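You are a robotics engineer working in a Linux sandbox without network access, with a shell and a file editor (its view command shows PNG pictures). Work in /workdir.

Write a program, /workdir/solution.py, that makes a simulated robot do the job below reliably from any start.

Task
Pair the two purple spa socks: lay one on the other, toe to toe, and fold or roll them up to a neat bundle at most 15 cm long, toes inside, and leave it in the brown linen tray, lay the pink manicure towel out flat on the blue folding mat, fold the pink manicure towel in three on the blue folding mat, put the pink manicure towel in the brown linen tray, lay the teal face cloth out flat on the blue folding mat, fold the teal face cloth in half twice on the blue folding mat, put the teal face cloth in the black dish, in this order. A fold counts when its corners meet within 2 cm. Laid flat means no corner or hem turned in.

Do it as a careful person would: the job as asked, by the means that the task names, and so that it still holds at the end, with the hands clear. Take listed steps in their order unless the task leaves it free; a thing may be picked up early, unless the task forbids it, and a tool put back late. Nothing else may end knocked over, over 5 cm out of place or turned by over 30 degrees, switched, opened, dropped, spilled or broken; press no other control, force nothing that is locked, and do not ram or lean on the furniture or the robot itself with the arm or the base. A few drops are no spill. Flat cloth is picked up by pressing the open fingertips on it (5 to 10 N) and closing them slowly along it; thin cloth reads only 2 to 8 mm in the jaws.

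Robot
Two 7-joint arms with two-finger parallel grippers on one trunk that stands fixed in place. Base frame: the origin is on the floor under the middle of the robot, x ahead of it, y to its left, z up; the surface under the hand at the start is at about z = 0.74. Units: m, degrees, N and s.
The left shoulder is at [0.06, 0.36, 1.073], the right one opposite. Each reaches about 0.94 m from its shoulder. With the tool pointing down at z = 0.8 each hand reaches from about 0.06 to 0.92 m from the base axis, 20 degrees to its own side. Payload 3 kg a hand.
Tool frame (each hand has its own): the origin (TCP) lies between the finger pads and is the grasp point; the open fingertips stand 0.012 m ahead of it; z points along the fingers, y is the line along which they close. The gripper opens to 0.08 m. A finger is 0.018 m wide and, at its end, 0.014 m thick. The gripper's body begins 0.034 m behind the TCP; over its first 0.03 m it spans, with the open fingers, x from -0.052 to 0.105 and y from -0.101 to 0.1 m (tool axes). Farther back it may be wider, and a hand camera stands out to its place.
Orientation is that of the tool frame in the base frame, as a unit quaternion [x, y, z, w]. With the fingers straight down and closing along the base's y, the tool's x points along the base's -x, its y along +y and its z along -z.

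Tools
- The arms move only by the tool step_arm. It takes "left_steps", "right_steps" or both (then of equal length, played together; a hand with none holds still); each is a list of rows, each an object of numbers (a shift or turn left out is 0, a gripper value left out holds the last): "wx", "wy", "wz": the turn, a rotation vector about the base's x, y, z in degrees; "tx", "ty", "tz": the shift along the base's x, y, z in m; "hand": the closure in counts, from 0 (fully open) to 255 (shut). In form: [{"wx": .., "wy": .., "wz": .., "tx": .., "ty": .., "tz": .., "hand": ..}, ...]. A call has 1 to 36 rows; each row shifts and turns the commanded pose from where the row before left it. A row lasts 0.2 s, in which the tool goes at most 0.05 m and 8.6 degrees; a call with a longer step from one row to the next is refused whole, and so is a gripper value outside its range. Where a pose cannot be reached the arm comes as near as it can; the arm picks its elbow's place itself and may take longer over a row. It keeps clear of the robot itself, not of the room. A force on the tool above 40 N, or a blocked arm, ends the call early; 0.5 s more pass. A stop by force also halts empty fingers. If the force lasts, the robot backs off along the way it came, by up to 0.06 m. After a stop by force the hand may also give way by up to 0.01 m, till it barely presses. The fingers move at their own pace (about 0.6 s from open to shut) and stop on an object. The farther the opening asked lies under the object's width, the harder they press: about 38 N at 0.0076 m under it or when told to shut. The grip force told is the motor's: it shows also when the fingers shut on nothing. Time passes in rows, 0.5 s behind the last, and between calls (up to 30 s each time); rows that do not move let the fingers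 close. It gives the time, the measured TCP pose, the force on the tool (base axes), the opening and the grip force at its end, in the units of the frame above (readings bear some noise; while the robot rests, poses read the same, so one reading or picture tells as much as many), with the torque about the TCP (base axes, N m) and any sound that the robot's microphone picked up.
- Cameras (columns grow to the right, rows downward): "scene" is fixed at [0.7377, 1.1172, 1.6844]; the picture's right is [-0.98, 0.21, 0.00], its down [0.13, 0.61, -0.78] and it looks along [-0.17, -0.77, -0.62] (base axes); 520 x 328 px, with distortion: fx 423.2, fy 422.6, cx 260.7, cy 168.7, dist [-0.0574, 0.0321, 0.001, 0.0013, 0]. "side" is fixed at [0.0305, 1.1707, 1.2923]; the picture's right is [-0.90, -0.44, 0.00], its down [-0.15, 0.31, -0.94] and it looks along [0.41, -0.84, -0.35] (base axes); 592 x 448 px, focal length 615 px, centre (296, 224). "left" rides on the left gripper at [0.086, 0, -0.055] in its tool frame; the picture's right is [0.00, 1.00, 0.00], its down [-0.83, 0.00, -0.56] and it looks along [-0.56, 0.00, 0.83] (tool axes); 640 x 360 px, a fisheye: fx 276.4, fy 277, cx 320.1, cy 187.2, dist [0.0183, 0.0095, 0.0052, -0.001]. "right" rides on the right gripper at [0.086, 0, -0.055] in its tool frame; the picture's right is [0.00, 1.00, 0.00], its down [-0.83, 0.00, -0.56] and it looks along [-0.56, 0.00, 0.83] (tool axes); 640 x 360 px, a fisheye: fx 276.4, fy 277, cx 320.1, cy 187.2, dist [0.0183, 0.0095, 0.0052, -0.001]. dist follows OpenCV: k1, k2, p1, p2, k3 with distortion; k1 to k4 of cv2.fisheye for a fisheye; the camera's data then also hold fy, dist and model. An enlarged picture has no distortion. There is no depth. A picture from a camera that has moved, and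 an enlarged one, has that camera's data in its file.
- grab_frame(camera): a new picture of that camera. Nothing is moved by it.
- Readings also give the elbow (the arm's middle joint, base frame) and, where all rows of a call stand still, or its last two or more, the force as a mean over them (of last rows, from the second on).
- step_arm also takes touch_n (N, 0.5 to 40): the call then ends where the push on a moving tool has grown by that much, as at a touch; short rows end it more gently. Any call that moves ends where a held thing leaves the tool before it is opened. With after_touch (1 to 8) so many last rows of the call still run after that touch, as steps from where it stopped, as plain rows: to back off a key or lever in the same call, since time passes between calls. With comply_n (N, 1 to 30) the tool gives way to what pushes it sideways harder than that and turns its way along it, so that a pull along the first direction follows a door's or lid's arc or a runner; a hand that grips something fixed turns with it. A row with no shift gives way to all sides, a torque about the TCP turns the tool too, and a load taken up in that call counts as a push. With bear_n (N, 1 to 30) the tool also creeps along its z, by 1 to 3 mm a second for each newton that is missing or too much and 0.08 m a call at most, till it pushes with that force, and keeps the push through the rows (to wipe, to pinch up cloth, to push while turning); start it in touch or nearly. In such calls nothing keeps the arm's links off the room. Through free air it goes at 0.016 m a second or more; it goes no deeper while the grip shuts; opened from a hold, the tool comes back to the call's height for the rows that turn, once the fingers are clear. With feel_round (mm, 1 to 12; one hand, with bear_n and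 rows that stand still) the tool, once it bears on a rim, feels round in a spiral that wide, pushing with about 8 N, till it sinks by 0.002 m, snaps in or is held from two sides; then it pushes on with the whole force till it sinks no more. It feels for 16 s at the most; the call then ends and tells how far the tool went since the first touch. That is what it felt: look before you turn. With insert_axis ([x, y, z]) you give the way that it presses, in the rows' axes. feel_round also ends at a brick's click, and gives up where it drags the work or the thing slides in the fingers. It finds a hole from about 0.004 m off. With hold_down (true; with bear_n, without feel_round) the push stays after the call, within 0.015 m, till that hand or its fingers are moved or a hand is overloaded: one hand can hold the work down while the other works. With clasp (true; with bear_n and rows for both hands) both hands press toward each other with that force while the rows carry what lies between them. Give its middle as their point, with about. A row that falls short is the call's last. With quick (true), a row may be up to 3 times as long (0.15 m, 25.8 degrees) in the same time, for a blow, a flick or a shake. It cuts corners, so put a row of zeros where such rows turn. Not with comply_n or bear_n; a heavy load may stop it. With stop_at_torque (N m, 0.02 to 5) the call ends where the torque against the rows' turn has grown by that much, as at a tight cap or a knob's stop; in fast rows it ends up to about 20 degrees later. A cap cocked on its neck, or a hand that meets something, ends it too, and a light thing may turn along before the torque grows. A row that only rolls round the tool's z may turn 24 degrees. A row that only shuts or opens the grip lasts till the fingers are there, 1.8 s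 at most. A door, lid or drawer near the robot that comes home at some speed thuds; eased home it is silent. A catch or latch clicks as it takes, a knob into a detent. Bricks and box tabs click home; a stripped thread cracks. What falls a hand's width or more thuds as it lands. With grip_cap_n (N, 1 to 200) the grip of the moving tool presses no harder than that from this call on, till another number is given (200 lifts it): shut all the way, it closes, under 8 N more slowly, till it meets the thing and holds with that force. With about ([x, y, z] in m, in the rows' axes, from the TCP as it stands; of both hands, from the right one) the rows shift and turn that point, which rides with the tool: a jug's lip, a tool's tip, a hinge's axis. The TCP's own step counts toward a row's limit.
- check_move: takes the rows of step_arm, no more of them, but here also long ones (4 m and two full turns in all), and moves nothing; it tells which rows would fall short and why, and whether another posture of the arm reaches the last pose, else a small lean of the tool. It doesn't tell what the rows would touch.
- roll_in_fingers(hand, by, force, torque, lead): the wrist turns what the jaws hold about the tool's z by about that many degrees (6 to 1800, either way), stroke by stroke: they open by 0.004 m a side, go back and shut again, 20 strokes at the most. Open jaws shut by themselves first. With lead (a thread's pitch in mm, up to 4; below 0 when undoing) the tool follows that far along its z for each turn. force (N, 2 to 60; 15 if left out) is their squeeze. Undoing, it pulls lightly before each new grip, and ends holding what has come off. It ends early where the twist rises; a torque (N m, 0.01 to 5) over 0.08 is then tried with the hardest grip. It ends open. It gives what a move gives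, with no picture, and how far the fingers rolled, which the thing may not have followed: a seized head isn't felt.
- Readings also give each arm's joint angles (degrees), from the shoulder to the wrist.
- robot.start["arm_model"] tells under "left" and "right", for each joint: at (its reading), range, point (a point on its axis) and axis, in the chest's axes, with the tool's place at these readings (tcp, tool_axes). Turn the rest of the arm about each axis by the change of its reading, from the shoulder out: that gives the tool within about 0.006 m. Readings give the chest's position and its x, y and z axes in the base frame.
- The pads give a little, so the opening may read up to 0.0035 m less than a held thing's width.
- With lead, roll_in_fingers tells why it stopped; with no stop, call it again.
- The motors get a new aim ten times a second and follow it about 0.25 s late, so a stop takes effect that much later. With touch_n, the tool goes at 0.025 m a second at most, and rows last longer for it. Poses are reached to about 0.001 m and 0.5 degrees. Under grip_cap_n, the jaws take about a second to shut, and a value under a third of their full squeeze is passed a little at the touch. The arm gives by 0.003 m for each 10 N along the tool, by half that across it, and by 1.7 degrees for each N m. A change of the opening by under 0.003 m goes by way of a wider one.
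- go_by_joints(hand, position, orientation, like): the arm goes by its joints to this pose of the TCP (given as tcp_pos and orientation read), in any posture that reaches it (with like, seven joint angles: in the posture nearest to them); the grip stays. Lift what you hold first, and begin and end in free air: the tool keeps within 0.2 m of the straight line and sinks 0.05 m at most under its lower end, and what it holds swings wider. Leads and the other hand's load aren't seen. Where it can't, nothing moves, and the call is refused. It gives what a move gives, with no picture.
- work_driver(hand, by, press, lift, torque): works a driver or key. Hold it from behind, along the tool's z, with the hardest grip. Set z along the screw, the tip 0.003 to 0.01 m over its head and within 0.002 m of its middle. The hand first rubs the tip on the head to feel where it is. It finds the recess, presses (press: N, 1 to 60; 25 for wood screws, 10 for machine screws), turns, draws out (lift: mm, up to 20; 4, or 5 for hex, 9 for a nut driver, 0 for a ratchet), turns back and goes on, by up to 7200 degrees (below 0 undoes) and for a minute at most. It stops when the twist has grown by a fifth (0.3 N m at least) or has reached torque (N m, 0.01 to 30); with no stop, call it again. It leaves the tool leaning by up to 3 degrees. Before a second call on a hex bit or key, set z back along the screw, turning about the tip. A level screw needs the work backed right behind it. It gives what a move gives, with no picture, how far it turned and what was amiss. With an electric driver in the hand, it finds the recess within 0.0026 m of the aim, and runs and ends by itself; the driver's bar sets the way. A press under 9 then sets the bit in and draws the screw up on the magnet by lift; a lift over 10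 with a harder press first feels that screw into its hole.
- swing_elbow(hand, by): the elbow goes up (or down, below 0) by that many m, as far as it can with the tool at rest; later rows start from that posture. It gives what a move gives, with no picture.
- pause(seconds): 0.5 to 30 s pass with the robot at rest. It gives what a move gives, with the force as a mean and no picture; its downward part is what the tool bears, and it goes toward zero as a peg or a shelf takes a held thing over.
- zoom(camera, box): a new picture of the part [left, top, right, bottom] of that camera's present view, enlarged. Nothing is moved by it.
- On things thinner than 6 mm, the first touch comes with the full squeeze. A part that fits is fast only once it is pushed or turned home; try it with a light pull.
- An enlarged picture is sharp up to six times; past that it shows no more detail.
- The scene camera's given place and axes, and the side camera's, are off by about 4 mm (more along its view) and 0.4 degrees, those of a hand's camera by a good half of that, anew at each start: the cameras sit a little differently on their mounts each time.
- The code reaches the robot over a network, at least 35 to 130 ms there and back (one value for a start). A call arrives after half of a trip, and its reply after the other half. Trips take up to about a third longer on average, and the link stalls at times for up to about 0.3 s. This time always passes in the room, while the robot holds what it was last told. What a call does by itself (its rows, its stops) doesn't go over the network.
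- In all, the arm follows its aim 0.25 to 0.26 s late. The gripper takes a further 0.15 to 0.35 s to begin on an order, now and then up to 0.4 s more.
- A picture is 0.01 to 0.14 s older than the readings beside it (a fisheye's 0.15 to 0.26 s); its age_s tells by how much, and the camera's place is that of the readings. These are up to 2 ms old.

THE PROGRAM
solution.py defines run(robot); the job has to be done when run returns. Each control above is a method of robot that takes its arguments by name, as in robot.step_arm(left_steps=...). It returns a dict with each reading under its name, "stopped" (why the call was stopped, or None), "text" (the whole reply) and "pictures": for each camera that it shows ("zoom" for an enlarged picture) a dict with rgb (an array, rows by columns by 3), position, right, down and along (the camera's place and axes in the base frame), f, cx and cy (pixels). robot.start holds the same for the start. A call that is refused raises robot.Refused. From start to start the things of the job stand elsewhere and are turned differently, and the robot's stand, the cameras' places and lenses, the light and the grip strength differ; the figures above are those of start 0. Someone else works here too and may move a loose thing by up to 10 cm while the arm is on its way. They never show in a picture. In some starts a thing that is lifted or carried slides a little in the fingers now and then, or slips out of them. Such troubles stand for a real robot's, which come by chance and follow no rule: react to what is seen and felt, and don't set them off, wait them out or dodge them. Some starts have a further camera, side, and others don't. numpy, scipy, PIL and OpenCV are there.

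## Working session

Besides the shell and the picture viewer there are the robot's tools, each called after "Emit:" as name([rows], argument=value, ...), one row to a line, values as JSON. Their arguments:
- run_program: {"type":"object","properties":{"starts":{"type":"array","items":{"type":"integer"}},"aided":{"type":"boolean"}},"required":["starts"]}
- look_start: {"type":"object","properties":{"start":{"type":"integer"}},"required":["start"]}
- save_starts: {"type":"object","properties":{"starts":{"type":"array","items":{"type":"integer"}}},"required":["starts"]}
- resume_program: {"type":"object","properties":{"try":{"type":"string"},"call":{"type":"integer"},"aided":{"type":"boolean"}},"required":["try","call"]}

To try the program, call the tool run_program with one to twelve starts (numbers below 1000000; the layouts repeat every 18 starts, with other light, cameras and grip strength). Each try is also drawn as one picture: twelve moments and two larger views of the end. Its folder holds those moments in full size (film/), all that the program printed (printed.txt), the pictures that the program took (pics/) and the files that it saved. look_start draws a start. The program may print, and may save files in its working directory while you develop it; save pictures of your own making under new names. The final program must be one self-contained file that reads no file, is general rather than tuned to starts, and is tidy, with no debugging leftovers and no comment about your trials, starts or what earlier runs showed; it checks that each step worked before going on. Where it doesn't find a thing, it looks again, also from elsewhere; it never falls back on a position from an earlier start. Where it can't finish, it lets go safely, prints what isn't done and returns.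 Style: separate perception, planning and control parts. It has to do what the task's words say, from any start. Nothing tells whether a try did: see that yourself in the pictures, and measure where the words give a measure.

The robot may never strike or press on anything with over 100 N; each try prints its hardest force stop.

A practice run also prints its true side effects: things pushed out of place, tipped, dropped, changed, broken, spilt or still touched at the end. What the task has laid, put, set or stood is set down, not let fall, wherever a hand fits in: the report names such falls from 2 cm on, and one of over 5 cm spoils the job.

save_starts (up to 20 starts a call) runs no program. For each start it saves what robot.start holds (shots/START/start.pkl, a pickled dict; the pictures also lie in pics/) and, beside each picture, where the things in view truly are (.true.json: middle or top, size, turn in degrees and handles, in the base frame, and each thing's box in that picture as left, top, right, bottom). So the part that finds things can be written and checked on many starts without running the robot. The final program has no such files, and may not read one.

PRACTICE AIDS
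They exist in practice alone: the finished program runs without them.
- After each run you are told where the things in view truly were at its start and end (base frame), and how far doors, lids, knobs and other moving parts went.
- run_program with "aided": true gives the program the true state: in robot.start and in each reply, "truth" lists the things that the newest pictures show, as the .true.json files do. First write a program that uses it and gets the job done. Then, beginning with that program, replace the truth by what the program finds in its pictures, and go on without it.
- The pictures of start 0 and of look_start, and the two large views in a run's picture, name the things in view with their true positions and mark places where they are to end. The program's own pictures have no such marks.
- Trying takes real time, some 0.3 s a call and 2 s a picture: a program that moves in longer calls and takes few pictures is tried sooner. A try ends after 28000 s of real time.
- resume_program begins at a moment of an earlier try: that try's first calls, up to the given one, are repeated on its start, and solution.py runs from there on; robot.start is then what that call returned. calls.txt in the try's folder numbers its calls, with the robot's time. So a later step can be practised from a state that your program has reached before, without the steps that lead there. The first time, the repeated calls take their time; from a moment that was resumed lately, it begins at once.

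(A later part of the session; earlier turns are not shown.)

```bash
cd /workdir/dev && sed -n 1,420p p1_perception.py
```

```text
# ======================================================================== perception

# Hue range, least saturation and least brightness of each coloured thing.
COLOURS = {
    "purple": (243, 305, 0.18, 0.10),
    "pink": (312, 372, 0.14, 0.20),
    "teal": (155, 196, 0.36, 0.08),
    "blue": (208, 236, 0.27, 0.12),
    "brown": (13, 33, 0.24, 0.12),
}


def project(picture, points):
    """Pixel columns and rows at which a picture shows base-frame points."""
    d = points - picture["position"]
    x, y, z = d @ picture["right"], d @ picture["down"], d @ picture["along"]
    k = picture.get("dist")
    if picture.get("model") == "fisheye":
        r = np.hypot(x, y) + 1e-9
        t = np.arctan2(r, z)
        t2 = t * t
        scale = t * (1 + t2 * (k[0] + t2 * (k[1] + t2 * (k[2] + t2 * k[3])))) / r
        u, v = x * scale, y * scale
    else:
        z = np.maximum(z, 1e-3)
        u, v = x / z, y / z
        if k is not None:
            r2 = u * u + v * v
            scale = 1 + r2 * (k[0] + r2 * (k[1] + r2 * k[4]))
            u, v = (u * scale + 2 * k[2] * u * v + k[3] * (r2 + 2 * u * u),
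                    v * scale + k[2] * (r2 + 2 * v * v) + 2 * k[3] * u * v)
    return u * picture["f"] + picture["cx"], v * picture.get("fy", picture["f"]) + picture["cy"]


def clear_of_fingers(picture, points, wide_open):
    """Which points a hand's round lens shows above the fingers, and between them if they are wide open."""
    d = points - picture["position"]
    x, y, z = d @ picture["right"], d @ picture["down"], d @ picture["along"]
    return (z > 0.52 * np.hypot(x, y)) & ((y < 0.24 * z) | (wide_open & (np.abs(x) < 0.3 * z) & (y < 0.6 * z)))


class Grid:
    """A map of part of the table: rows run along x and columns along y."""

    def __init__(self, middle, half, cell):
        self.cell = cell
        self.origin = np.asarray(middle, float)[:2] - half
        self.shape = tuple(int(n) for n in np.round(2 * np.ones(2) * half / cell))

    def points(self, z):
        rows, cols = np.indices(self.shape, dtype=np.float32)
        return np.dstack([self.origin[0] + rows * self.cell, self.origin[1] + cols * self.cell, z + 0 * rows])

    def to_world(self, col_row):
        return np.asarray(col_row, float)[..., ::-1] * self.cell + self.origin

    def to_cell(self, xy):
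        return ((np.asarray(xy, float) - self.origin) / self.cell)[..., ::-1]

    def sample(self, layer, xy):
        cells = np.round(self.to_cell(xy)).astype(int)
        return layer[np.clip(cells[..., 1], 0, self.shape[0] - 1), np.clip(cells[..., 0], 0, self.shape[1] - 1)]

    def mark(self, xy):
        """A mask of the cells in which these points lie."""
        cols, rows = np.round(self.to_cell(xy)).astype(int).T
        inside = (rows >= 0) & (rows < self.shape[0]) & (cols >= 0) & (cols < self.shape[1])
        mask = np.zeros(self.shape, np.uint8)
        mask[rows[inside], cols[inside]] = 1
        return mask


def rectify(picture, grid, z, wide_open=True):
    """The picture laid onto the grid at height z, and the cells that it shows."""
    points = grid.points(z)
    u, v = project(picture, points)
    rows, cols = picture["rgb"].shape[:2]
    seen = (u >= 0) & (u <= cols - 1) & (v >= 0) & (v <= rows - 1) & clear_of_fingers(picture, points, wide_open)
    rgb = cv2.remap(picture["rgb"], u.astype(np.float32), v.astype(np.float32), cv2.INTER_LINEAR)
    return rgb, seen


def colour_mask(rgb, colour, darkest=0.55):
    hue, sat, val = cv2.split(cv2.cvtColor(cv2.GaussianBlur(rgb, (3, 3), 0).astype(np.float32) / 255,
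                                           cv2.COLOR_RGB2HSV))
    if colour == "black":
        surround = cv2.morphologyEx(cv2.blur(val, (5, 5)), cv2.MORPH_CLOSE, np.ones((91, 91), np.uint8))
        return (val < darkest * surround) & (sat * val < 0.075)
    low, high, least_sat, least_val = COLOURS[colour]
    mask = ((hue - low) % 360 <= high - low) & (sat >= least_sat) & (val >= least_val)
    if colour == "pink":    # in glare it is nearly white
        mask |= ((hue - 285) % 360 <= 77) & (sat >= 0.035) & (val >= 0.8)
    return mask


def disc(radius):
    return cv2.getStructuringElement(cv2.MORPH_ELLIPSE, (2 * radius + 1, 2 * radius + 1))


def blobs(mask, grid, least_area):
    """Filled connected parts of a mask, the largest first."""
    mask = cv2.morphologyEx(mask.astype(np.uint8), cv2.MORPH_OPEN, disc(1))
    mask = cv2.morphologyEx(mask, cv2.MORPH_CLOSE, disc(1))
    contours = cv2.findContours(mask, cv2.RETR_EXTERNAL, cv2.CHAIN_APPROX_NONE)[0]
    shapes = [Shape(grid, c) for c in contours if cv2.contourArea(c) * grid.cell ** 2 >= least_area]
    return sorted(shapes, key=lambda shape: -shape.area)


class Shape:
    """The outline of a thing seen from above, with its tightest rectangle."""

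    def __init__(self, grid, contour):
        self.grid, self.contour = grid, contour
        self.mask = cv2.drawContours(np.zeros(grid.shape, np.uint8), [contour], -1, 1, -1)
        moments = cv2.moments(contour)
        self.area = moments["m00"] * grid.cell ** 2
        self.middle = grid.to_world([moments["m10"] / moments["m00"], moments["m01"] / moments["m00"]])
        outline = grid.to_world(contour[:, 0])
        if cross(outline, np.roll(outline, -1, 0)).sum() < 0:
            outline = outline[::-1]
        self.outline = resample(outline, 0.001)
        self.box = grid.to_world(cv2.boxPoints(cv2.minAreaRect(contour)))
        a, b = self.box[1] - self.box[0], self.box[2] - self.box[1]
        a, b = sorted((a, b), key=lambda side: -np.linalg.norm(side))
        self.length, self.width, self.axis = np.linalg.norm(a) + grid.cell, np.linalg.norm(b) + grid.cell, unit(a)
        self.centre = self.box.mean(0)

    @property
    def points(self):
        return self.grid.to_world(np.argwhere(self.mask)[:, ::-1])

    @property
    def hull(self):
        return Shape(self.grid, cv2.convexHull(self.contour))

    @property
    def diameter(self):
        return scatter(self.outline[::3])

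    def side_towards(self, way):
        """The outward direction of the rectangle's side that faces that way, and its distance from the centre."""
        sides = [(sign * axis, size / 2) for axis, size in ((self.axis, self.length), (perp(self.axis), self.width))
                 for sign in (1, -1)]
        return max(sides, key=lambda side: side[0] @ way)

    def clearance(self, points):
        """How far inside the rectangle each of these points lies; below 0 it is outside."""
        offsets = np.abs((points - self.centre) @ np.c_[self.axis, perp(self.axis)])
        return (np.array([self.length, self.width]) / 2 - offsets).min(-1)

    def contains(self, cloth):
        """Whether a cloth lies inside the rectangle, but for a tip at most."""
        return np.mean(self.clearance(cloth.surface[:, :2]) > 0) > 0.98


def resample(loop, step):
    """A closed line smoothed a little and cut into equal steps."""
    loop = sum(np.roll(loop, k, 0) for k in (-1, 0, 1)) / 3
    loop = np.vstack([loop, loop[:1]])
    run = np.r_[0, np.cumsum(np.linalg.norm(np.diff(loop, axis=0), axis=1))]
    s = np.arange(0, run[-1], step)
    return np.c_[np.interp(s, run, loop[:, 0]), np.interp(s, run, loop[:, 1])]


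@dataclass(frozen=True)
class Thing:
    """A thing of the job. One that keeps its form has its outline at z; sizes are as it lies flat."""
    name: str
    colour: str
    length: float
    width: float
    z: float = MAT_Z + 0.004
    rigid: bool = False

    @property
    def area(self):
        return self.length * self.width

    @property
    def diagonal(self):
        return float(np.hypot(self.length, self.width))


MAT = Thing("blue folding mat", "blue", 0.48, 0.34, MAT_Z, True)
TRAY = Thing("brown linen tray", "brown", 0.32, 0.29, TABLE_Z + 0.03, True)
DISH = Thing("black dish", "black", 0.20, 0.20, TABLE_Z + 0.025, True)
SOCKS = Thing("purple spa socks", "purple", 0.38, 0.08, TABLE_Z + 0.003)
TOWEL = Thing("pink manicure towel", "pink", 0.38, 0.26)
FACE_CLOTH = Thing("teal face cloth", "teal", 0.26, 0.26)
THINGS = (MAT, TRAY, DISH, SOCKS, TOWEL, FACE_CLOTH)
TABLE_MAP = Grid((0.63, 0.0), np.array([0.45, 0.81]), 0.003)
TABLE_HALF_WIDTH = 0.66
WALL_BEHIND_MAT = 0.52      # from the middle of the mat


def is_whole(shape, seen):
    """Whether a shape keeps off the edge of what the picture shows."""
    return not (shape.mask > cv2.erode(seen.astype(np.uint8), disc(2), borderValue=0)).any()


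def on_table(grid, mat):
    """The cells of a grid that lie on the table with the mat."""
    if mat is None:
        return np.ones(grid.shape, bool)
    offsets = grid.points(0)[..., :2] - mat.centre
    return (offsets[..., 0] > -mat.width / 2 - 0.022) & (np.abs(offsets[..., 1]) < TABLE_HALF_WIDTH)


def find_thing(picture, thing, mat):
    """The shapes of a thing in a wide picture, the likeliest first."""
    rgb, seen = rectify(picture, TABLE_MAP, thing.z)
    allowed = seen & on_table(TABLE_MAP, None if thing is MAT else mat)
    if not thing.rigid:
        return blobs(colour_mask(rgb, thing.colour) & allowed, TABLE_MAP, 0.003)
    found = []
    for darkest in (0.45, 0.55, 0.66) if thing.colour == "black" else (None,):
        for rough in blobs(colour_mask(rgb, thing.colour, darkest) & allowed, TABLE_MAP, 0.012):
            solid = blobs(cv2.morphologyEx(rough.mask, cv2.MORPH_OPEN, disc(6)), TABLE_MAP, 0.02)
            for shape, penalty in [(shape, 0.0) for shape in solid] + [(rough.hull, 0.02)]:
                misfit = max(abs(shape.length / thing.length - 1), abs(shape.width / thing.width - 1)) + penalty
                if misfit < 0.2 and shape.area > 0.6 * shape.length * shape.width and is_whole(shape, seen):
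                    found.append((misfit, shape))
    return [shape for _, shape in sorted(found, key=lambda pair: pair[0])]


def displacement(picture, thing, points, mat):
    """How far a thing has moved from the points that it took up, by a picture that shows part of it."""
    grid, most = Grid(points.mean(0), 0.36, 0.003), 37
    rgb, seen = rectify(picture, grid, thing.z, wide_open=False)
    seen &= on_table(grid, mat)
    for other in THINGS:
        if other is not thing and not other.rigid:
            seen &= ~colour_mask(rgb, other.colour)
    if not seen.any():
        return np.zeros(2)
    rgb[~seen] = np.percentile(rgb[seen], 90)
    found = colour_mask(rgb, thing.colour) & seen
    eye = picture["position"]
    shown = eye[:2] + (points[:, :2] - eye[:2]) * (eye[2] - thing.z) / np.maximum(eye[2] - points[:, 2:], 0.02)
    expected = cv2.morphologyEx(grid.mark(shown), cv2.MORPH_CLOSE, disc(3))
    evidence = np.pad(np.where(found, 1, -1) * seen, most).astype(np.float32)
    misfits = (found.sum() - cv2.matchTemplate(evidence, expected.astype(np.float32), cv2.TM_CCORR)) * grid.cell ** 2
    shifts = (np.moveaxis(np.indices(misfits.shape), 0, -1) - most) * grid.cell
    best = np.unravel_index((misfits + 0.02 * np.linalg.norm(shifts, axis=2)).argmin(), misfits.shape)
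    if thing.rigid or np.linalg.norm(shifts[best]) > 0.015: note("displacement", thing.colour, shifts[best], "misfit %.1f of %.1f, found %.1f" % (misfits[best] * 1e4, misfits[most, most] * 1e4, found.sum() * 0.09))  # DEV
    is_sure = np.linalg.norm(shifts[best]) > 0.027 and misfits[most, most] > 2 * misfits[best] + 0.002
    return shifts[best] if is_sure else np.zeros(2)


def camera_offset(pictures, grid):
    """By how much a hand's camera stands lower than it is said to, told by the ends of the mat
    as seen from two places."""
    middles = []
    for picture in pictures:
        rgb = rectify(picture, grid, MAT_Z)[0].astype(float)
        third = len(rgb) // 3
        slope = np.diff((rgb[third:-third, :, 2] - rgb[third:-third, :, 0]).mean(0))
        across = (np.arange(len(slope)) - len(slope) / 2) * grid.cell
        ends = [np.where(np.abs(across + sign * MAT.length / 2) < 0.02, sign * slope, 0) for sign in (1, -1)]
        if min(end.max() for end in ends) < 3:
            return 0.0
        middles.append(np.mean([np.average(across, weights=np.maximum(end - 0.3 * end.max(), 0)) for end in ends]))
    first, second = (picture["position"] for picture in pictures)
    if abs(first[1] - second[1]) < 0.05:
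        return 0.0
    parallax = (middles[1] - middles[0]) / (first[1] - second[1])
    return float(np.clip(parallax * (first[2] - MAT_Z), -0.015, 0.015))


def is_washed_out(picture, mat):
    """Whether a picture is so bright that the cloth on the mat shows as plain white."""
    grid = Grid(mat.centre, np.array([MAT.width, MAT.length]) / 2 - 0.01, 0.003)
    rgb, seen = rectify(picture, grid, MAT_Z)
    return np.count_nonzero(seen & (rgb.min(2) > 245)) * grid.cell ** 2 > 0.01


def grain(rgb, mask):
    """The fine pattern of the cloth inside the mask, free of its outline and of the lighting."""
    weight = cv2.erode(mask.astype(np.uint8), disc(1)).astype(np.float32)
    light = np.log(rgb.astype(np.float32).sum(2) + 30)
    fine, coarse = (cv2.GaussianBlur(light * weight, (0, 0), s) / (cv2.GaussianBlur(weight, (0, 0), s) + 1e-4)
                    for s in (0.7, 3.0))
    return np.tanh((fine - coarse) / 0.04) * weight


class Cloth:
    """A cloth seen from two places: its outline, and how high its top lies at each point."""

    def __init__(self, shape, rgb, eye, z, heights, whole):
        self.shape, self.rgb, self.eye, self.z, self.heights, self.whole = shape, rgb, eye, z, heights, whole

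    def height_near(self, xy, radius=0.008):
        col, row = np.round(self.shape.grid.to_cell(xy)).astype(int)
        n = int(radius / self.shape.grid.cell)
        patch = self.heights[max(row - n, 0):row + n + 1, max(col - n, 0):col + n + 1]
        return float(np.nanmedian(patch)) if np.isfinite(patch).any() else self.z

    def true_place(self, xy, z):
        """Where a point of the map really is if it lies at height z."""
        return self.eye[:2] + (xy - self.eye[:2]) * (self.eye[2] - z) / (self.eye[2] - self.z)

    def level(self, percent):
        """The height under which that share of the cloth's top lies."""
        known = self.heights[np.isfinite(self.heights)]
        return float(np.percentile(known, percent)) if known.size else self.z

    @property
    def ridge(self):
        return self.level(97) - self.level(25)

    @property
    def is_measured(self):
        """Whether the two views agreed on most of the cloth."""
        return np.isfinite(self.heights).sum() > 0.5 * self.shape.mask.sum()

    @cached_property
    def outline(self):
        """The four sides that follow the cloth best. A side that faces the camera shows its lowest layer,
        any other its highest."""
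        outline = fit_outline(self.shape)
        sharp = [corner.on_map for corner in find_corners(self) if corner.likeness > 0.4]
        corners = np.array([next((point for point in sharp if dist(point, corner) < 0.012), corner) for corner in outline.corners])
        top = self.true_place(corners, max(self.level(30) - 0.003, self.z))
        inward = np.array([perp(unit(side)) for side in np.roll(corners, -1, 0) - corners])
        for normals in (inward, np.roll(inward, 1, 0)):
            top += normals * np.maximum(((corners - top) * normals).sum(1, keepdims=True), 0)
        return Outline(top, outline.stray)

    def tips_at(self, corner, outward):
        """The points at which the layers jut out furthest around a corner that faces outward."""
        near = self.shape.outline[np.argsort(np.linalg.norm(self.shape.outline - corner, axis=1))[:90]]
        tips = []
        for way in (turned(outward, angle) for angle in (-25, 0, 25)):
            tip = near[np.argmax(near @ way)]
            tips.append(self.true_place(tip, np.clip(self.height_near(tip - way * 0.007, 0.004), self.z, self.level(80))))
        return tips

    @property
    def surface(self):
        """The points of the cloth's top, in space."""
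        heights = np.nan_to_num(self.heights, nan=self.level(50)).astype(np.float32)
        heights = cv2.medianBlur(heights, 5)[self.shape.mask > 0][:, None]
        return np.c_[self.true_place(self.shape.points, heights), heights]


def stereo_heights(grid, z, eyes, patterns, levels):
    """For each cell of the first view, the level at which the second view agrees with it best."""
    def blur(a):
        return cv2.GaussianBlur(a, (0, 0), 3.0)

    costs = []
    for level in levels:
        first, second = ((eye[2] - level) / (eye[2] - z) for eye in eyes)
        a, b = (grid.to_cell(eye[:2]) for eye in eyes)
        shift = b + (a * (1 - first) - b) / second
        warp = np.float32([[first / second, 0, shift[0]], [0, first / second, shift[1]]])
        moved = cv2.warpAffine(patterns[1], warp, grid.shape[::-1], flags=cv2.INTER_LINEAR | cv2.WARP_INVERSE_MAP)
        costs.append(blur((patterns[0] - moved) ** 2) / (blur(patterns[0] ** 2 + moved ** 2) + 1e-4))
    costs = np.array(costs)
    best = np.clip(costs.argmin(0), 1, len(levels) - 2)
    below, here, above = (np.take_along_axis(costs, (best + k)[None], 0)[0] for k in (-1, 0, 1))
    between = np.clip(0.5 * (below - above) / (below + above - 2 * here + 1e-6), -1, 1)
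    return np.where(here < 0.45, levels[best] + between * (levels[1] - levels[0]), np.nan)


def see_cloths(pictures, grid, z, colour):
    """The cloths of that colour in two pictures, the largest first."""
    views = [rectify(picture, grid, z) for picture in pictures]
    masks = [colour_mask(rgb, colour) & seen for rgb, seen in views]
    eyes = [picture["position"] for picture in pictures]
    patterns = [grain(rgb, mask) for (rgb, _), mask in zip(views, masks)]
    heights = stereo_heights(grid, z, eyes, patterns, np.arange(TABLE_Z - 0.008, TABLE_Z + 0.08, 0.002))
    return [Cloth(shape, views[0][0], eyes[0], z, np.where(shape.mask, heights, np.nan), is_whole(shape, views[0][1]))
            for shape in blobs(masks[0], grid, 0.002)]


@dataclass
class Corner:
    """A point of the outline that may be a corner of the cloth."""
    point: np.ndarray
    on_map: np.ndarray
    edges: tuple        # unit vectors along the outline, ahead and behind
    angle: float
    height: float
    likeness: float     # 0 to 1: square, sharp, straight-edged and lying low

    @property
    def inward(self):
        return unit(self.edges[0] + self.edges[1])


def fit_line(points):
    middle = points.mean(0)
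    _, spread, axes = np.linalg.svd(points - middle, full_matrices=False)
    along = axes[0] * np.sign(axes[0] @ (points[-1] - points[0]))
    return middle, along, spread[1] / np.sqrt(len(points))


def meet(p, u, q, v):
    return p + u * cross(q - p, v) / cross(u, v)


def turn_between(a, b):
    return np.degrees(np.arctan2(cross(a, b), (a * b).sum(-1)))


def find_corners(cloth):
    """The jutting points of a cloth's outline, rated by how much they look like its corners."""
    outline = cloth.shape.outline
    count = len(outline)
    angles = turn_between(np.roll(outline, -14, 0) - outline, np.roll(outline, 14, 0) - outline) % 360
    corners, taken = [], []
    for i in np.argsort(angles):
        if angles[i] > 140:
            break
        if any(min(abs(i - j), count - abs(i - j)) < 18 for j in taken):
            continue
        taken.append(i)
        (p, u, bend_u), (q, v, bend_v) = (fit_line(outline[(i + sign * np.arange(4, 24)) % count]) for sign in (1, -1))
        angle = turn_between(u, v) % 360
```

```bash
cd /workdir/dev && sed -n 420,620p p1_perception.py
```

```text
        angle = turn_between(u, v) % 360
        if not 5 < angle < 160:
            continue
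        tip = meet(p, u, q, v)
        blunt = np.linalg.norm(outline - tip, axis=1).min()
        point = tip if blunt < 0.004 else outline[i]
        height = cloth.height_near(point + 0.014 * unit(u + v))
        doubt = (((angle - 93) / 14) ** 2 + (max(0, blunt - 0.0012) / 0.0015) ** 2
                 + ((bend_u + bend_v) / 0.0012) ** 2 + min(2.0, (max(0, height - MAT_Z - 0.009) / 0.010) ** 2))
        corners.append(Corner(cloth.true_place(point, height), point, (u, v), angle, height, float(np.exp(-doubt / 2))))
    return corners


@dataclass
class Outline:
    """A four-sided cloth: its corners in turn, and how far the outline strays from them."""
    corners: np.ndarray
    stray: float

    @property
    def sides(self):
        return np.linalg.norm(np.roll(self.corners, -1, 0) - self.corners, axis=1)

    @property
    def middle(self):
        return self.corners.mean(0)

    def outward_at(self, k):
        """The way that a corner points."""
        return unit(sum(unit(self.corners[k] - self.corners[(k + step) % 4]) for step in (-1, 1)))

    def facing(self, way):
        """The corners, beginning with the two that end the side which faces that way."""
        outward = (self.corners + np.roll(self.corners, -1, 0)) / 2 - self.middle
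        return np.roll(self.corners, -int(np.argmax([unit(o) @ way for o in outward])), 0)


def gap_to_side(points, a, b):
    share = np.clip((points - a) @ (b - a) / ((b - a) @ (b - a)), 0, 1)
    return np.linalg.norm(points - a - share[:, None] * (b - a), axis=1), share


def fit_outline(shape):
    """The four straight sides that follow a shape's outline best."""
    points = shape.outline
    corners = shape.box if cross(shape.box[1] - shape.box[0], shape.box[2] - shape.box[1]) > 0 else shape.box[::-1]
    for _ in range(3):
        gaps, shares = map(np.array, zip(*(gap_to_side(points, corners[i], corners[(i + 1) % 4]) for i in range(4))))
        lines = []
        for i in range(4):
            own = points[(gaps.argmin(0) == i) & (np.abs(shares[i] - 0.5) < 0.44)]
            if len(own) < 20:
                return Outline(corners, 1.0)
            lines.append(fit_line(own)[:2])
        if any(abs(cross(lines[i - 1][1], lines[i][1])) < 0.5 for i in range(4)):
            return Outline(corners, 1.0)
        corners = np.array([meet(*lines[i - 1], *lines[i]) for i in range(4)])
    missing = max(np.linalg.norm(points - corner, axis=1).min() for corner in corners)
    return Outline(corners, float(max(gaps.min(0).max(), 0.7 * missing)))


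def is_flat(cloth, linen):
    """Whether a cloth lies spread to its full size, with no ridge and no corner or hem turned in."""
    outline = cloth.outline
    sharp = [corner.on_map for corner in find_corners(cloth) if corner.likeness > 0.15]
    note("flat?", "%.3f" % (cloth.shape.area / linen.length / linen.width), outline.sides.round(3), "stray %.4f ridge %.4f" % (outline.stray, cloth.level(97) - cloth.level(25)), "base %.4f" % cloth.level(25), [int(100 * c.likeness) for c in find_corners(cloth)])  # DEV
    return (cloth.shape.area > 0.96 * linen.area and outline.stray < 0.0105 and cloth.ridge < 0.008
            and all(any(dist(corner, point) < 0.015 for point in sharp) for corner in outline.corners))


def lies_square(shape, linen, mat):
    """Whether a cloth's sides, and its length if it has one, run like those of the mat."""
    return (shape.side_towards(mat.axis)[0] @ mat.axis > 0.95
            and (linen.length == linen.width or abs(shape.axis @ mat.axis) > 0.9))


class Weave:
    """The pattern of a cloth as it lay flat. It shows mirrored on a flap that is turned over,
    which tells where the flap's corners lie even if no edge shows."""

    PATCH = 21      # half the side of the patch that is looked for, in cells
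    INSETS = ((0.027, 0.027), (0.03, 0.048), (0.05, 0.03))

    def __init__(self, cloth):
        self.grid, self.outline, self.pattern = cloth.shape.grid, cloth.outline, grain(cloth.rgb, cloth.shape.mask)

    def flap_ends(self, cloth, way, share, guesses):
        """Where the ends of that share of the hem which faced that way lie now, or None if they don't show.
        At a corner only the nearest patch counts, so that one which is turned in is not taken for lying flat."""
        a, b = self.outline.facing(way)[:2]
        along, now_along = unit(b - a), unit(guesses[1] - guesses[0])
        mirror = np.c_[now_along, -perp(now_along)] @ np.array([along, perp(along)])
        ends = []
        for end, sign, guess in zip((a, a + (b - a) * share), (1, -1), guesses):
            insets = self.INSETS if sign < 0 and share < 1 else self.INSETS[:1]
            found = (self._find(cloth, end, sign * along * aside + perp(along) * deep, mirror, guess) for aside, deep in insets)
            ends.append(next((place for place in found if place is not None), None))
        return None if any(end is None for end in ends) else np.array(ends)

    def _find(self, cloth, point, inset, mirror, guess):
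        """Where a point of the flat cloth lies now, told by the patch that far inside it."""
        grid, n = cloth.shape.grid, self.PATCH
        pattern, expected = grain(cloth.rgb, cloth.shape.mask), guess + mirror @ inset
        scale = (cloth.eye[2] - cloth.z) / (cloth.eye[2] - cloth.height_near(expected, 0.02))
        offsets = (np.moveaxis(np.indices((2 * n + 1, 2 * n + 1)), 0, -1) - n) * grid.cell
        possible = ((np.linalg.norm(grid.points(0)[..., :2] - expected, axis=2) < 0.06)
                    & (cv2.blur(cloth.shape.mask.astype(np.float32), (2 * n, 2 * n)) > 0.8))[n:-n, n:-n]
        matches = []
        for angle in range(-15, 16, 3):
            warp = scale * np.c_[turned(mirror[:, 0], angle), turned(mirror[:, 1], angle)]
            cells = self.grid.to_cell(point + inset + offsets @ np.linalg.inv(warp).T).astype(np.float32)
            patch = cv2.remap(self.pattern, cells[..., 0], cells[..., 1], cv2.INTER_LINEAR)
            _, score, _, cell = cv2.minMaxLoc(cv2.matchTemplate(pattern, patch, cv2.TM_CCOEFF_NORMED) * possible)
            matches.append((score, grid.to_world(np.add(cell, n)), warp))
        score, place, warp = max(matches, key=lambda match: match[0])
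        note("  weave %.2f" % score)  # DEV
        return cloth.true_place(place - warp @ inset, cloth.height_near(place, 0.015)) if score > 0.43 else None


@dataclass
class Sock:
    """A sock lying stretched out: three points of its middle line."""
    toe: np.ndarray
    heel: np.ndarray
    cuff: np.ndarray
    shape: Shape

    @property
    def foot(self):
        return unit(self.toe - self.heel)

    @property
    def leg(self):
        return unit(self.cuff - self.heel)

    @property
    def bend(self):
        """Which way the sock bends, +1 or -1; it changes when the sock is turned over."""
        return np.sign(cross(self.foot, self.leg))

    @property
    def heel_side(self):
        return -unit(self.foot + self.leg)

    def lies_like(self, other):
        return self.bend == other.bend and self.foot @ other.foot > 0.85 and dist(self.heel, other.heel) < 0.25


def fit_sock(shape):
    """The sock that a shape shows, or None if it is not one straight foot and one straight leg."""
    if not 0.30 < shape.length < 0.42:
        return None
    points = shape.points
    tips = shape.outline[::4]
    spans = np.linalg.norm(tips[:, None] - tips[None], axis=2)
    a, b = tips[list(np.unravel_index(spans.argmax(), spans.shape))]
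    share = (points - a) @ (b - a) / spans.max() ** 2
    limbs = []
    for shares in (np.arange(0.40, 0.17, -0.02), np.arange(0.60, 0.83, 0.02)):
        middles = np.array([points[np.abs(share - s) < 0.01].mean(0) for s in shares])
        limbs.append(fit_line(middles))
    if max(limb[2] for limb in limbs) > 0.004 or not 20 < abs(turn_between(limbs[0][1], -limbs[1][1])) < 80:
        return None
    heel = meet(*limbs[0][:2], *limbs[1][:2])
    ends, taper = [], []
    for _, along, _ in limbs:
        run = (points - heel) @ along
        ends.append(heel + along * np.percentile(run, 99.8))
        last, before = (np.count_nonzero(np.abs(run - run.max() + d) < 0.008) for d in (0.012, 0.06))
        taper.append(last / max(before, 1))
    toe = int(np.argmin(taper))
    return Sock(ends[toe], heel, ends[1 - toe], shape)


def part_beside(shapes, base):
    """The largest part of these shapes that lies beside the sock base, or None."""
    grid = shapes[0].grid
    covered = cv2.dilate(grid.mark(base.shape.points), disc(5))
    parts = blobs(sum(shape.mask for shape in shapes) > covered, grid, 0.0004)
    return parts[0] if parts else None


def covers(shapes, base):
    """Whether the shapes still take up the place of the sock base."""
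    return shapes[0].grid.sample(sum(shape.mask for shape in shapes), base.shape.points).mean() > 0.9


def ends_along(cloth, way):
    """The two ends of a cloth, on the line that runs that way through its middle."""
    middle = cloth.shape.middle
    return [middle + way * run for run in np.percentile((cloth.surface[:, :2] - middle) @ way, [0.1, 99.9])]


def loose_end(shape, away_from):
    """The tip of a shape that lies farthest from a point, and the way it points."""
    points = shape.points
    gaps = np.linalg.norm(points - points[np.argmax(np.linalg.norm(points - away_from, axis=1))], axis=1)
    near, far = (points[np.abs(gaps - min(gap, share * gaps.max())) < 0.01].mean(0) for gap, share in ((0.05, 0.4), (0.09, 0.9)))
    outward = unit(near - far)
    return near + outward * ((points[gaps < 0.07] - near) @ outward).max(), outward
```

```bash
cd /workdir/dev && cat p2_planning.py
```

```text
# ======================================================================== planning

ROW_TIME = 0.2
LONGEST_STRETCH = 0.695
SHORTEST_STRETCH = 0.255
NARROWEST_SPAN = 0.178      # between the two hands
TRAVEL_Z = 0.87             # the hands pass over everything on the table at this height
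LAYER = 0.0035              # one thickness of cloth
FLOOR_Z = TABLE_Z + 0.004   # the inside of the tray and of the dish
YAW_MIDDLE = {"left": -75.0, "right": 75.0}     # the middle of each wrist's range


@dataclass(frozen=True, eq=False)
class Pose:
    """A hand's place. Yaw is where its back faces (the camera is on the opposite side) and
    the jaws close across that; pitch swings the fingers that way and roll to the left of it."""
    position: np.ndarray
    yaw: float = 0.0
    pitch: float = 0.0
    roll: float = 0.0

    @property
    def rotation(self):
        return (Rotation.from_euler("ZYX", [self.yaw, -self.pitch, self.roll], degrees=True)
                * Rotation.from_quat([0, 1, 0, 0]))

    @staticmethod
    def of(position, rotation, hand):
        yaw, pitch, roll = (rotation * Rotation.from_quat([0, 1, 0, 0])).as_euler("ZYX", degrees=True)
        return Pose(position, wrap(yaw, YAW_MIDDLE[hand]), -pitch, roll)

    @property
    def xy(self):
        return self.position[:2]

    def shifted(self, by):
        return replace(self, position=self.position + by)

    def raised(self, by):
        return self.shifted([0, 0, by])

    def at_height(self, z):
        return replace(self, position=at(self.position, z))

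    def moved_to(self, xy, z=None):
        return replace(self, position=at(xy, self.position[2] if z is None else z))

    def rolled(self, way, by):
        """The pose with the fingers swung along the jaws' line, to the side that lies that way."""
        return replace(self, roll=self.roll + by * np.sign(perp(direction(self.yaw)) @ way))

    def as_vector(self):
        return np.r_[self.position, self.yaw, self.pitch, self.roll]

    def towards(self, other, share):
        v = self.as_vector() + share * (other.as_vector() - self.as_vector())
        return Pose(v[:3], *v[3:])


def interpolate(paths, step, turn=8.2):
    """Cut the hands' paths into equally many rows that keep to the step limits."""
    count = max(len(path) for path in paths.values())
    ways = {hand: np.array([p.as_vector() for p in path + path[-1:] * (count - len(path))])
            for hand, path in paths.items()}
    effort = np.full(count - 1, 1e-6)
    for way in ways.values():
        legs = np.diff(way, axis=0)
        effort = np.maximum.reduce([effort, np.linalg.norm(legs[:, :3], axis=1) / step,
                                    np.linalg.norm(legs[:, 3:], axis=1) / turn])
    run = np.r_[0, np.cumsum(effort)]
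    marks = np.linspace(0, run[-1], int(np.ceil(run[-1])) + 1)[1:]
    return {hand: [Pose(v[:3], *v[3:]) for v in np.array([np.interp(marks, run, column) for column in way.T]).T]
            for hand, way in ways.items()}


def rest_pose(hand):
    return Pose(np.array([0.42, 0.46 * SIDE[hand], 1.08]), -30 * SIDE[hand])


def stretch(hand, pose):
    """How far the wrist has to be from the shoulder for this pose."""
    along = pose.rotation.apply([0, 0, 1])
    flange = pose.position - 0.207 * along - SHOULDER[hand]
    axial = flange @ along
    return float(np.hypot(axial, np.linalg.norm(flange - axial * along) - 0.088))


def within_reach(hand, pose, low_roll=14.0):
    """The pose, with the fingers leaning away from the shoulder or towards it as far as it takes to
    reach it. Near the table they roll by low_roll at most; with 0 they keep their roll. A hand that
    leans away from the other one keeps most of that lean."""
    away, most_back = direction(heading(pose.position - SHOULDER[hand]) - pose.yaw), 6
    if stretch(hand, pose) < SHORTEST_STRETCH:
        away, most_back = -away, 6 if pose.pitch > 2 else 22
        if not low_roll:
            away[0] = np.copysign(max(abs(away[0]), 0.5), away[0])
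    most_pitch = max(pose.pitch, np.interp(pose.position[2], [0.78, TRAVEL_Z], [25, 50]))
    most_roll = max(abs(pose.roll), np.interp(pose.position[2], [0.78, TRAVEL_Z], [low_roll, 30]))
    for lean in np.arange(0, 48, 1.5):
        leaning = replace(pose, pitch=min(pose.pitch + max(lean * away[0], -most_back), most_pitch),
                          roll=float(np.clip(pose.roll + lean * away[1] * (low_roll > 0), -most_roll, most_roll)))
        if SHORTEST_STRETCH <= stretch(hand, leaning) <= LONGEST_STRETCH:
            break
    return leaning


def can_reach(hand, pose):
    return 0.215 < stretch(hand, pose) < LONGEST_STRETCH + 0.005


def clears_wall(pose, mat):
    """Whether the gripper's body keeps off the wall behind the table."""
    body = [(x, y, z) for x in (-0.052, 0.105) for y in (-0.101, 0.101) for z in (-0.034, -0.12)]
    return (pose.position + pose.rotation.apply(body))[:, 0].max() < mat.centre[0] + WALL_BEHIND_MAT - 0.01


def hover(poses, height=0.06):
    return {hand: within_reach(hand, pose.raised(height)) for hand, pose in poses.items()}


def view_poses(hand, target, height, baseline=0.10):
    """Two poses side by side from which a hand's camera looks down on a place past its fingers."""
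    for back in np.arange(0, 0.5, 0.02):
        tilted = Pose(np.zeros(3), 0.0, np.degrees(np.arctan2(back, height)) - 22)
        camera = at(target - X * back, TABLE_Z + height) - tilted.rotation.apply(CAMERA_IN_TOOL)
        poses = [replace(tilted, position=camera + [0, y * SIDE[hand], 0]) for y in (baseline, 0)]
        if all(stretch(hand, pose) <= LONGEST_STRETCH for pose in poses):
            break
    return poses


def nearer_hand(xy):
    return "left" if xy[1] > 0 else "right"


def yaw_for_closing(hand, closing, turn=0.0):
    """The yaw at which the jaws close along a direction, with room for the wrist to turn by that much."""
    return wrap(heading(closing) + 90, (0.8 if abs(turn) > 60 else 0.5) * YAW_MIDDLE[hand] - turn / 2, 180)


@dataclass(frozen=True, eq=False)
class Grip:
    """Where to pinch. The inner finger stays at point while the outer one, which starts an opening
    away in the direction outward, gathers the cloth against it. Scoop leans the outer finger lower;
    to get under a stack of layers it has to stay lower by the stack's height all the way."""
    point: np.ndarray
    outward: np.ndarray
    height: float
    opening: float
    scoop: float = 0.0
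    stack: float = 0.0

    @staticmethod
    def at_edge(edge, outward, height, opening, scoop=3.0, stack=0.0):
        """The grip whose outer finger comes down just outside a point of an edge."""
        return Grip(edge - outward * (opening - 0.005), outward, height, opening, scoop, stack)

    def pose(self, hand, yaw, pitch=0.0):
        place = at(self.point + self.outward * self.opening / 2, self.height + FINGERTIP + 0.006)
        poses = [within_reach(hand, Pose(place, yaw, pitch).rolled(-self.outward, scoop), 0.0)
                 for scoop in (self.scoop, 0.0, 4.0, -4.0)]
        return next((pose for pose in poses if can_reach(hand, pose)), poses[0])

    def pose_for(self, hand, turn=0.0):
        return self.pose(hand, yaw_for_closing(hand, self.outward, turn))

    def closing(self, start, opening):
        """The poses and openings through which a hand shuts. On a stack it leans over about its inner fingertip."""
        if not self.stack:
            shares = np.linspace(0, 1, int(self.opening / 0.008) + 1)[1:]
            return [(start.shifted(at(-self.outward * share * (opening - 0.004) / 2, 0)), opening * (1 - share)) for share in shares]
        inner = -np.sign(start.rotation.apply([0, 1, 0]) @ at(self.outward, 0))
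        pivot, stages = start.position + start.rotation.apply([0, inner * opening / 2, FINGERTIP]), []
        for width in np.linspace(opening, 0.012, 11)[1:]:
            lean = min(20.0, np.degrees(np.arcsin(self.stack / (width + FINGER_THICKNESS))))
            pose = start.rolled(-self.outward, max(0.0, lean - abs(start.roll)))
            stages.append((replace(pose, position=pivot - pose.rotation.apply([0, inner * width / 2, FINGERTIP])), width))
        return stages + [(stages[-1][0], 0.0)]


def corner_grip(cloth, corner, outward, opening):
    """The grip nearest a corner that has cloth all the way from the inner finger to the outer one."""
    steps = np.arange(-0.09, 0.091, 0.002)
    offsets = np.array(np.meshgrid(steps, steps)).reshape(2, -1).T
    middles = corner.on_map + offsets[np.argsort(np.linalg.norm(offsets, axis=1))]
    spots = [outward * a + perp(outward) * b
             for a in (-opening / 2 - 0.009, 0, opening / 2 - 0.008) for b in (-0.009, 0.009)]
    middle = middles[np.argmax(sum(cloth.shape.grid.sample(cloth.shape.mask, middles + spot) for spot in spots))]
    heights = [cloth.height_near(middle + outward * a * (opening / 2 + 0.007)) for a in (-1, 0, 1)]
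    point = cloth.true_place(middle, np.median(heights)) - outward * opening / 2
    scoop = float(np.interp(heights[0] - heights[2], [0.003, 0.018], [0, 8]))
    return Grip(point, outward, max(np.median(heights), MAT_Z + LAYER), opening, scoop)


def hem_grips(cloth, a, b):
    """The grips at two corners, both gathering from the hem between them."""
    across = perp(unit(b.point - a.point))
    outward = -across * np.sign(across @ (cloth.shape.middle - a.point))
    return [corner_grip(cloth, corner, outward, 0.055) for corner in (a, b)]


def top_grip(cloth, place, outward):
    """A grip on the top layer of a cloth."""
    top = cloth.height_near(place, 0.02)
    return Grip(cloth.true_place(place, top) - outward * 0.02, outward, top, 0.045)


def hem_pulls(outline, way, by):
    """Where to press on the hem that faces that way, and how to draw it outward by that much."""
    a, b, c, d = outline.facing(way)
    outward, inset = unit(a + b - c - d), unit(b - a) * 0.03
    return {Grip(point - outward * 0.05, outward, MAT_Z + LAYER, 0.02): outward * by for point in (a + inset, b - inset)}


def trail(end, way, hang, surface, drag=0.03):
    """Places of a hand that lays a hanging cloth down so that it trails behind, moving that way."""
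    return [at(end - way * (hang + drag + 0.02), surface + hang + 0.04),
            at(end - way * (hang + drag - 0.035), surface + hang - 0.03),
            at(end - way * (0.03 + drag), surface + 0.052),
            at(end, surface + FINGERTIP + 0.028)]


def fold_arc(hand, start, end):
    """Poses that carry an edge up and over, low enough not to drag the part that stays."""
    width = dist(start.position, end.position)
    return [within_reach(hand, start.towards(end, share).raised(rise * width), 6.0)
            for share, rise in ((0.06, 0.09), (0.25, 0.23), (0.5, 0.33), (0.75, 0.25), (0.94, 0.09), (1.0, 0.0))]


def outward_lean(yaw, span):
    """How far two hands that stand back to back must lean apart to keep the arms clear."""
    return max(22 * min(1.0, abs(wrap(yaw + 90, 0, 180)) / 60), float(np.interp(span, [0.145, 0.235], [22, 0])))


def hand_pair(middle, span, yaw, way=X, roll=0.0):
    """Both hands back to back; yaw is the heading from the left hand to the right one."""
    half, lean = at(direction(yaw), 0) * span / 2, outward_lean(yaw, span)
    return {"left": within_reach("left", Pose(middle - half, yaw, lean).rolled(way, roll)),
            "right": within_reach("right", Pose(middle + half, yaw + 180, lean).rolled(way, roll))}


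def single_options(grip):
    """The ways to take a grip with one hand, as grips and poses, the nearer hand first."""
    nearer = nearer_hand(grip.point)
    return [({hand: grip}, {hand: grip.pose_for(hand)}) for hand in (nearer, OTHER[nearer])]


def pair_options(first, second):
    """The ways to share two grips between the hands, as grips and poses, the easier way first."""
    options = []
    for left, right in ((first, second), (second, first)):
        yaw = wrap(heading(right.point - left.point), -90)
        lean = outward_lean(yaw, dist(left.point, right.point))
        poses = {"left": left.pose("left", yaw, lean), "right": right.pose("right", yaw + 180, lean)}
        is_roomy = abs(yaw + 90) < 128 and dist(left.point, right.point) > NARROWEST_SPAN
        if is_roomy and all(can_reach(hand, pose) for hand, pose in poses.items()):
            effort = max(abs(stretch(hand, Pose(p.position, p.yaw, lean)) - 0.45) for hand, p in poses.items())
            options.append((effort + abs(yaw + 90) / 300, {"left": left, "right": right}, poses))
    return [option[1:] for option in sorted(options, key=lambda option: option[0])]


def pinched(grips, poses):
    """Where the hands may get to as they pinch, with a margin towards one another."""
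    middle = np.mean([pose.xy for pose in poses.values()], 0)
    return {hand: within_reach(hand, pose.moved_to(grips[hand].point + unit(middle - pose.xy) * 0.01, MAT_Z + FINGERTIP))
            for hand, pose in poses.items()}


def by_hand(stages):
    """A list of poses for both hands as a path for each."""
    return {hand: [stage[hand] for stage in stages] for hand in stages[0]}


def sock_swing(hand, start, end, anchor, bulge):
    """Poses that lift one end of a sock while the other stays at anchor, swing it out towards bulge so
    that the heel comes down on that side, and lay it at end."""
    lift, length = 0.22, dist(start.xy, anchor)
    slack = min(0.99, (length - lift + 0.025) / length)
    stops = ((start, slack, lift, 0.3, 0), (end, slack, lift, 1, 0.096), (end, 0.84, 0.08, 1, 0.12), (end, 0.96, 0.035, 1, 0.042))
    return [within_reach(hand, start.towards(end, done).moved_to(anchor + (over.xy - anchor) * share + bulge * out,
                                                                   TABLE_Z + FINGERTIP + height))
            for over, share, height, done, out in stops] + [within_reach(hand, end, 6.0)]


def rate_corner(corner):
    """How good a corner is to lift the cloth by."""
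    return corner.likeness + 0.2 * (corner.angle < 110) - 4 * max(0, corner.point[0] - 0.74)


def rate_hems(shape, corners, linen):
    """Pairs of corners within reach of both hands, with the chance that they lie on one hem. On a cloth that
    is half open the hems lie straight, so two corners whose edges do not aim at each other are opposite ones."""
    cells = shape.points[::50]
    unaimed = np.interp(shape.area / linen.area, [0.46, 0.52], [0.4, 0.05])
    rated = []
    for a, b in combinations(corners, 2):
        span = b.point - a.point
        length = np.linalg.norm(span)
        if not 0.16 < length < linen.length + 0.02 or max(a.point[0], b.point[0]) > 0.76:
            continue
        aim_a, aim_b = (np.exp(-(min(abs(turn_between(edge, towards)) for edge in corner.edges) / 16) ** 2)
                        for corner, towards in ((a, span), (b, -span)))
        both = a.likeness * b.likeness * (unaimed + (1 - unaimed) * (aim_a + aim_b) / 2)
        one = max(a.likeness * aim_a, b.likeness * aim_b) * min(1.0, length / linen.width) ** 2
        straight = aim_a * aim_b * min(1.0, length / linen.width) ** 2
        one_sided = np.clip(abs(np.mean(cross(span, cells - a.on_map) > 0) - 0.5) / 0.3 - 0.5, 0.05, 1)
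        easy_to_lay = 1.4 if length > linen.width + 0.04 else 1.0
        rated.append(((both + 0.22 * one + 0.03 * straight) * one_sided * easy_to_lay, a, b))
    return rated


def place_on_mat(mat, linen):
    """Where to lay a cloth: well on the mat, and as far from the shoulders and the tray as that allows."""
    slack = np.array([mat.width - linen.width, mat.length - linen.length]) / 2 - 0.027
    return mat.centre + np.clip(np.array([0.55, linen.length / 2 - 0.13]) - mat.centre, -slack, slack)


def laying_options(linen, place, middle, yaw, span, side, bite):
    """Ways for two hands that hold a hem to lay the cloth out at place, the best first: the direction
    in which they move, the stages that swing them round, and those that lay it down."""
    by_short_hem = linen.length > linen.width > span
    size = linen.length if by_short_hem else linen.width
    hang = size - bite + 0.008
    across = sorted((-180, 0), key=lambda goal: abs(goal - yaw))
    goals = across + [-90] if by_short_hem else [-90] + across * (linen.length == linen.width)
    for goal in goals:
        way = perp(direction(goal)) * side
        stops = trail(place + way * (hang - size / 2 + 0.01), way, hang, MAT_Z, 0.025)
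        swing = [hand_pair(middle + (stops[0] - middle) * share, span - 0.006, yaw + (goal - yaw) * share)
                 for share in (0.2, 0.4, 0.6, 0.8, 1.0)]
        laying = [hand_pair(stop, span - 0.003, goal, way, roll) for stop, roll in zip(stops[1:], (0, 0, 18))]
        yield way, swing, laying


@dataclass(frozen=True, eq=False)
class Fold:
    """The side that faces way is laid over that share of the cloth."""
    way: np.ndarray
    share: float
    layers: int             # how many the flap has; a flap of one layer takes both hands
    top: float              # how far over the mat the fingertips let go of it
    beyond: tuple = (0, 0)  # where its two corners are to lie, from the exact places: further on,
    aside: float = 0.0      # and to the left of the way
    lead: float = 0.0       # how much further the hands go, as the flap falls back a little
    spread: tuple = (0, 0)  # how far apart the layers' corners lie even then, along the way and aside

    def goals(self, outline):
        """Where the two corners of the flap are to lie."""
        a, b, c, d = outline.facing(self.way)
        exact = np.array([a + (d - a) * self.share, b + (c - b) * self.share])
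        return exact + np.outer(self.beyond, unit(c + d - a - b)) + unit(b - a) * self.aside

    def errors(self, ends, goals, outline):
        """How far each corner of the flap lies from its goal: further on, and aside. Lower layers that show
        beyond the flap count rather than the goal, since the whole cloth may have slid. Aside the flap is
        taken as a whole; of a double one, only the first end has corners of the cloth."""
        aside = unit(goals[1] - goals[0])
        errors = (ends - goals) @ np.c_[perp(aside), aside]
        if self.share == 1:
            inside = (outline.facing(self.way)[[3, 2]] - ends) @ perp(aside)
            errors[:, 0] = np.where(inside > 0.006 * self.layers, -inside - self.beyond, errors[:, 0])
        errors[:, 1] = errors[:, 1].mean() if self.layers == 1 else errors[0, 1]
        return errors

    def gap(self, errors):
        """How far apart corners that should meet may be with these errors."""
        return np.linalg.norm(np.abs(errors) + self.spread, axis=1).max()

    def mendable(self, errors):
        """The part of the errors that drawing the flap undoes. Pushed back, or drawn aside
        if it is double, it would take the layers under it along."""
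        return np.c_[np.minimum(errors[:, 0], 0), errors[:, 1] * (self.layers == 1)]

    def lanes(self, ends, inset):
        """The points between two ends at which the hands work."""
        step = unit(ends[1] - ends[0]) * inset
        return [ends[0] + step, ends[1] - step] if self.layers == 1 else [ends.mean(0)]

    def moves(self, outline):
        """Each grip, with the place to which its point goes."""
        corners = outline.facing(self.way)
        outward, moves = unit(corners[:2].sum(0) - corners[2:].sum(0)), {}
        for edge, goal in zip(self.lanes(corners[:2], 0.016), self.lanes(self.goals(outline), 0.016)):
            grip = Grip.at_edge(edge, outward, MAT_Z + LAYER + 0.0115 * (self.layers - 1), 0.045, 3.0 * self.layers)
            moves[grip] = goal + outward * (dist(edge, grip.point) - self.lead)
        return moves

    def nudges(self, ends, errors):
        """Where to press on a flap whose corners lie at ends and how to draw it to undo these errors, and by
        how much a hand that does so alone has to turn."""
        aside = unit(ends[1] - ends[0])
        grips = [Grip(lane - perp(aside) * 0.02, -perp(aside), MAT_Z + 0.6 * self.top, 0.05) for lane in self.lanes(ends, 0.025)]
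        pulls = -errors * [1.1, 1.25] @ np.array([perp(aside), aside])
        if len(grips) == 1:
            return {grips[0]: pulls.mean(0)}, heading([dist(*ends), errors[0, 0] - errors[1, 0]])
        return dict(zip(grips, pulls)), 0.0

    def sides_after(self, outline):
        """The lengths that the outline's sides should have after the fold, beginning with the fold line."""
        return Outline(outline.facing(self.way), 0).sides * np.array([1, 1 - self.share / 2] * 2)

    def misfit(self, before, after):
        """How far the outline after the fold is from what it should be."""
        return max(np.abs(Outline(after.facing(self.way), 0).sides - self.sides_after(before)).max(), after.stray)


# The inner layer of a double fold takes the shorter way round and comes out ahead of the outer one,
# so the face cloth's first flap is laid a little aside.
TOWEL_FOLDS = (Fold(Y, 2 / 3, 1, 0.013, beyond=(-0.006, -0.006), spread=(0.004, 0)), Fold(-Y, 1.0, 1, 0.023, lead=0.002))
FACE_CLOTH_FOLDS = (Fold(-X, 1.0, 1, 0.013, beyond=(-0.004, -0.004), aside=0.009, spread=(0.002, 0.008)),
                    Fold(Y, 1.0, 2, 0.028, beyond=(-0.004, 0.001), lead=0.0, spread=((0.006, 0.001), (0.002, 0))))


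@dataclass(frozen=True, eq=False)
class Tow:
    """How a folded cloth is towed into its container by one raised end. That is an open end, where the
    layers can slide back to where they were; gripping a folded edge would roll it."""
    container: Thing
    lead: np.ndarray    # the way that end faces on the mat
    bite: float         # the jaws' opening as they come down on it
    scoop: float
    stack: float
    force: float        # with which they press on it
    height: float       # of the fingertips over the mat on the way
    last_height: float  # and over the container's floor when they let go
    length: float       # how far behind the hand the cloth bears on the table
    beyond: float       # how much further the hand goes, as the cloth falls back

    def grip(self, outline, lead):
        """The grip on the end that faces lead."""
        a, b, c, d = outline.facing(lead)
        return Grip.at_edge((a + b) / 2, unit(a + b - c - d), MAT_Z + 0.022, self.bite, self.scoop, self.stack)

    def berth(self, shape, mat):
        """Where the cloth is to lie in the container, the way it comes in, and the places it passes on its way there."""
        if self.container is TRAY:
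            _, goal, way = tray_halves(shape)
            return goal, way, [goal - way * 0.16 + X * 0.02]
        way = shape.side_towards(direction(-65))[0]
        gate = shape.centre - way * 0.115
        past_tray = np.maximum(gate + [-0.015, 0.10], mat.centre + [0.19, -0.11])
        return shape.centre, way, [past_tray, gate]

    def approach(self, hand, start, outward, stops):
        """Poses that raise the end and tow it through some places, the hand turning as the cloth does."""
        first = start.moved_to(start.xy - outward * self.height / 3.5, MAT_Z + FINGERTIP + self.height)
        tail, poses = first.xy - outward * self.length, [first]
        for before, after in zip([first.xy] + stops, stops):
            for place in np.linspace(before, after, int(dist(before, after) / 0.04) + 2)[1:]:
                tail = place + unit(tail - place) * self.length
                poses.append(Pose(at(place, first.position[2]), first.yaw + turn_between(outward, place - tail)))
        return [within_reach(hand, pose, 6.0) for pose in poses]

    def landing(self, hand, end, way, yaw):
        """Poses that bring the held end in that way and lower it at end."""
        last = Pose(at(end + way * self.beyond, FLOOR_Z + FINGERTIP + self.last_height), yaw)
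        above = last.moved_to(last.xy - way * 0.05, MAT_Z + FINGERTIP + self.height)
        return [within_reach(hand, pose, 6.0) for pose in (above, last)]


TOWEL_TOW = Tow(TRAY, X, bite=0.06, scoop=3.0, stack=0.0, force=7.0, height=0.075, last_height=0.034, length=0.14, beyond=0.008)
FACE_CLOTH_TOW = Tow(DISH, X, bite=0.056, scoop=8.0, stack=0.014, force=9.0, height=0.06, last_height=0.028, length=0.08, beyond=0.013)


def sock_lane(hand, mat, base, shapes):
    """Where to lay out a sock: the place of its toe end, the way to trail it and the way its foot points."""
    if hand == "right":
        return mat.centre + Y * 0.15, Y, Y
    if base:
        way = unit(base.toe - base.cuff)
        beside = perp(way) * np.sign(perp(way) @ (mat.centre + [0.04, 0.38] - base.shape.middle))
        return base.toe - base.foot * 0.05 + beside * 0.135, way, base.foot
    taken = np.concatenate([shape.outline[:, 1] for shape in shapes])
    lanes = [mat.centre + offset for offset in ([-0.08, 0.36], [-0.08, 0.51], [-0.11, 0.18])]
    return max(lanes, key=lambda lane: min(np.abs(taken - lane[1]).min(), 0.09)), -X, -X


def tray_halves(tray):
    """The middles of the tray's near half and far half, and the way along them away from the mat."""
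    outward, half = tray.side_towards(X)
    return tray.centre - outward * (half / 2 - 0.003), tray.centre + outward * (half / 2 - 0.011), tray.side_towards(-Y)[0]


def bundle_grip(cloth, outward):
    """A grip that reaches right through the bundle, over its last fold, which faces outward."""
    points = cloth.surface[:, :2]
    middle = points.mean(0)
    edge = middle + outward * (np.percentile((points - middle) @ outward, 99) - 0.01)
    return Grip.at_edge(edge, outward, TABLE_Z + 0.025, FULL_OPENING)


def bundle_route(grip, tray, mat):
    """The hand that takes the bundle, where it brings it, and whether that is in the tray.
    If not, it is a place on the bare table beside the mat that both hands reach."""
    near, _, way = tray_halves(tray)
    if dist(grip.point, SHOULDER["right"][:2]) < 0.8 and can_reach("right", grip.pose_for("right")):
        return "right", near - way * 0.045, True
    return "left", mat.centre + [-0.085, mat.length / 2 + 0.075], False


def bundle_landing(hand, end, way):
    """Poses that set the bundle down while moving that way, so that what hangs from the fingers trails behind."""
    return [within_reach(hand, pose, 8.0) for pose in (end.shifted(at(-way * V.get("trail", 0.035), 0.045)), end)]
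```

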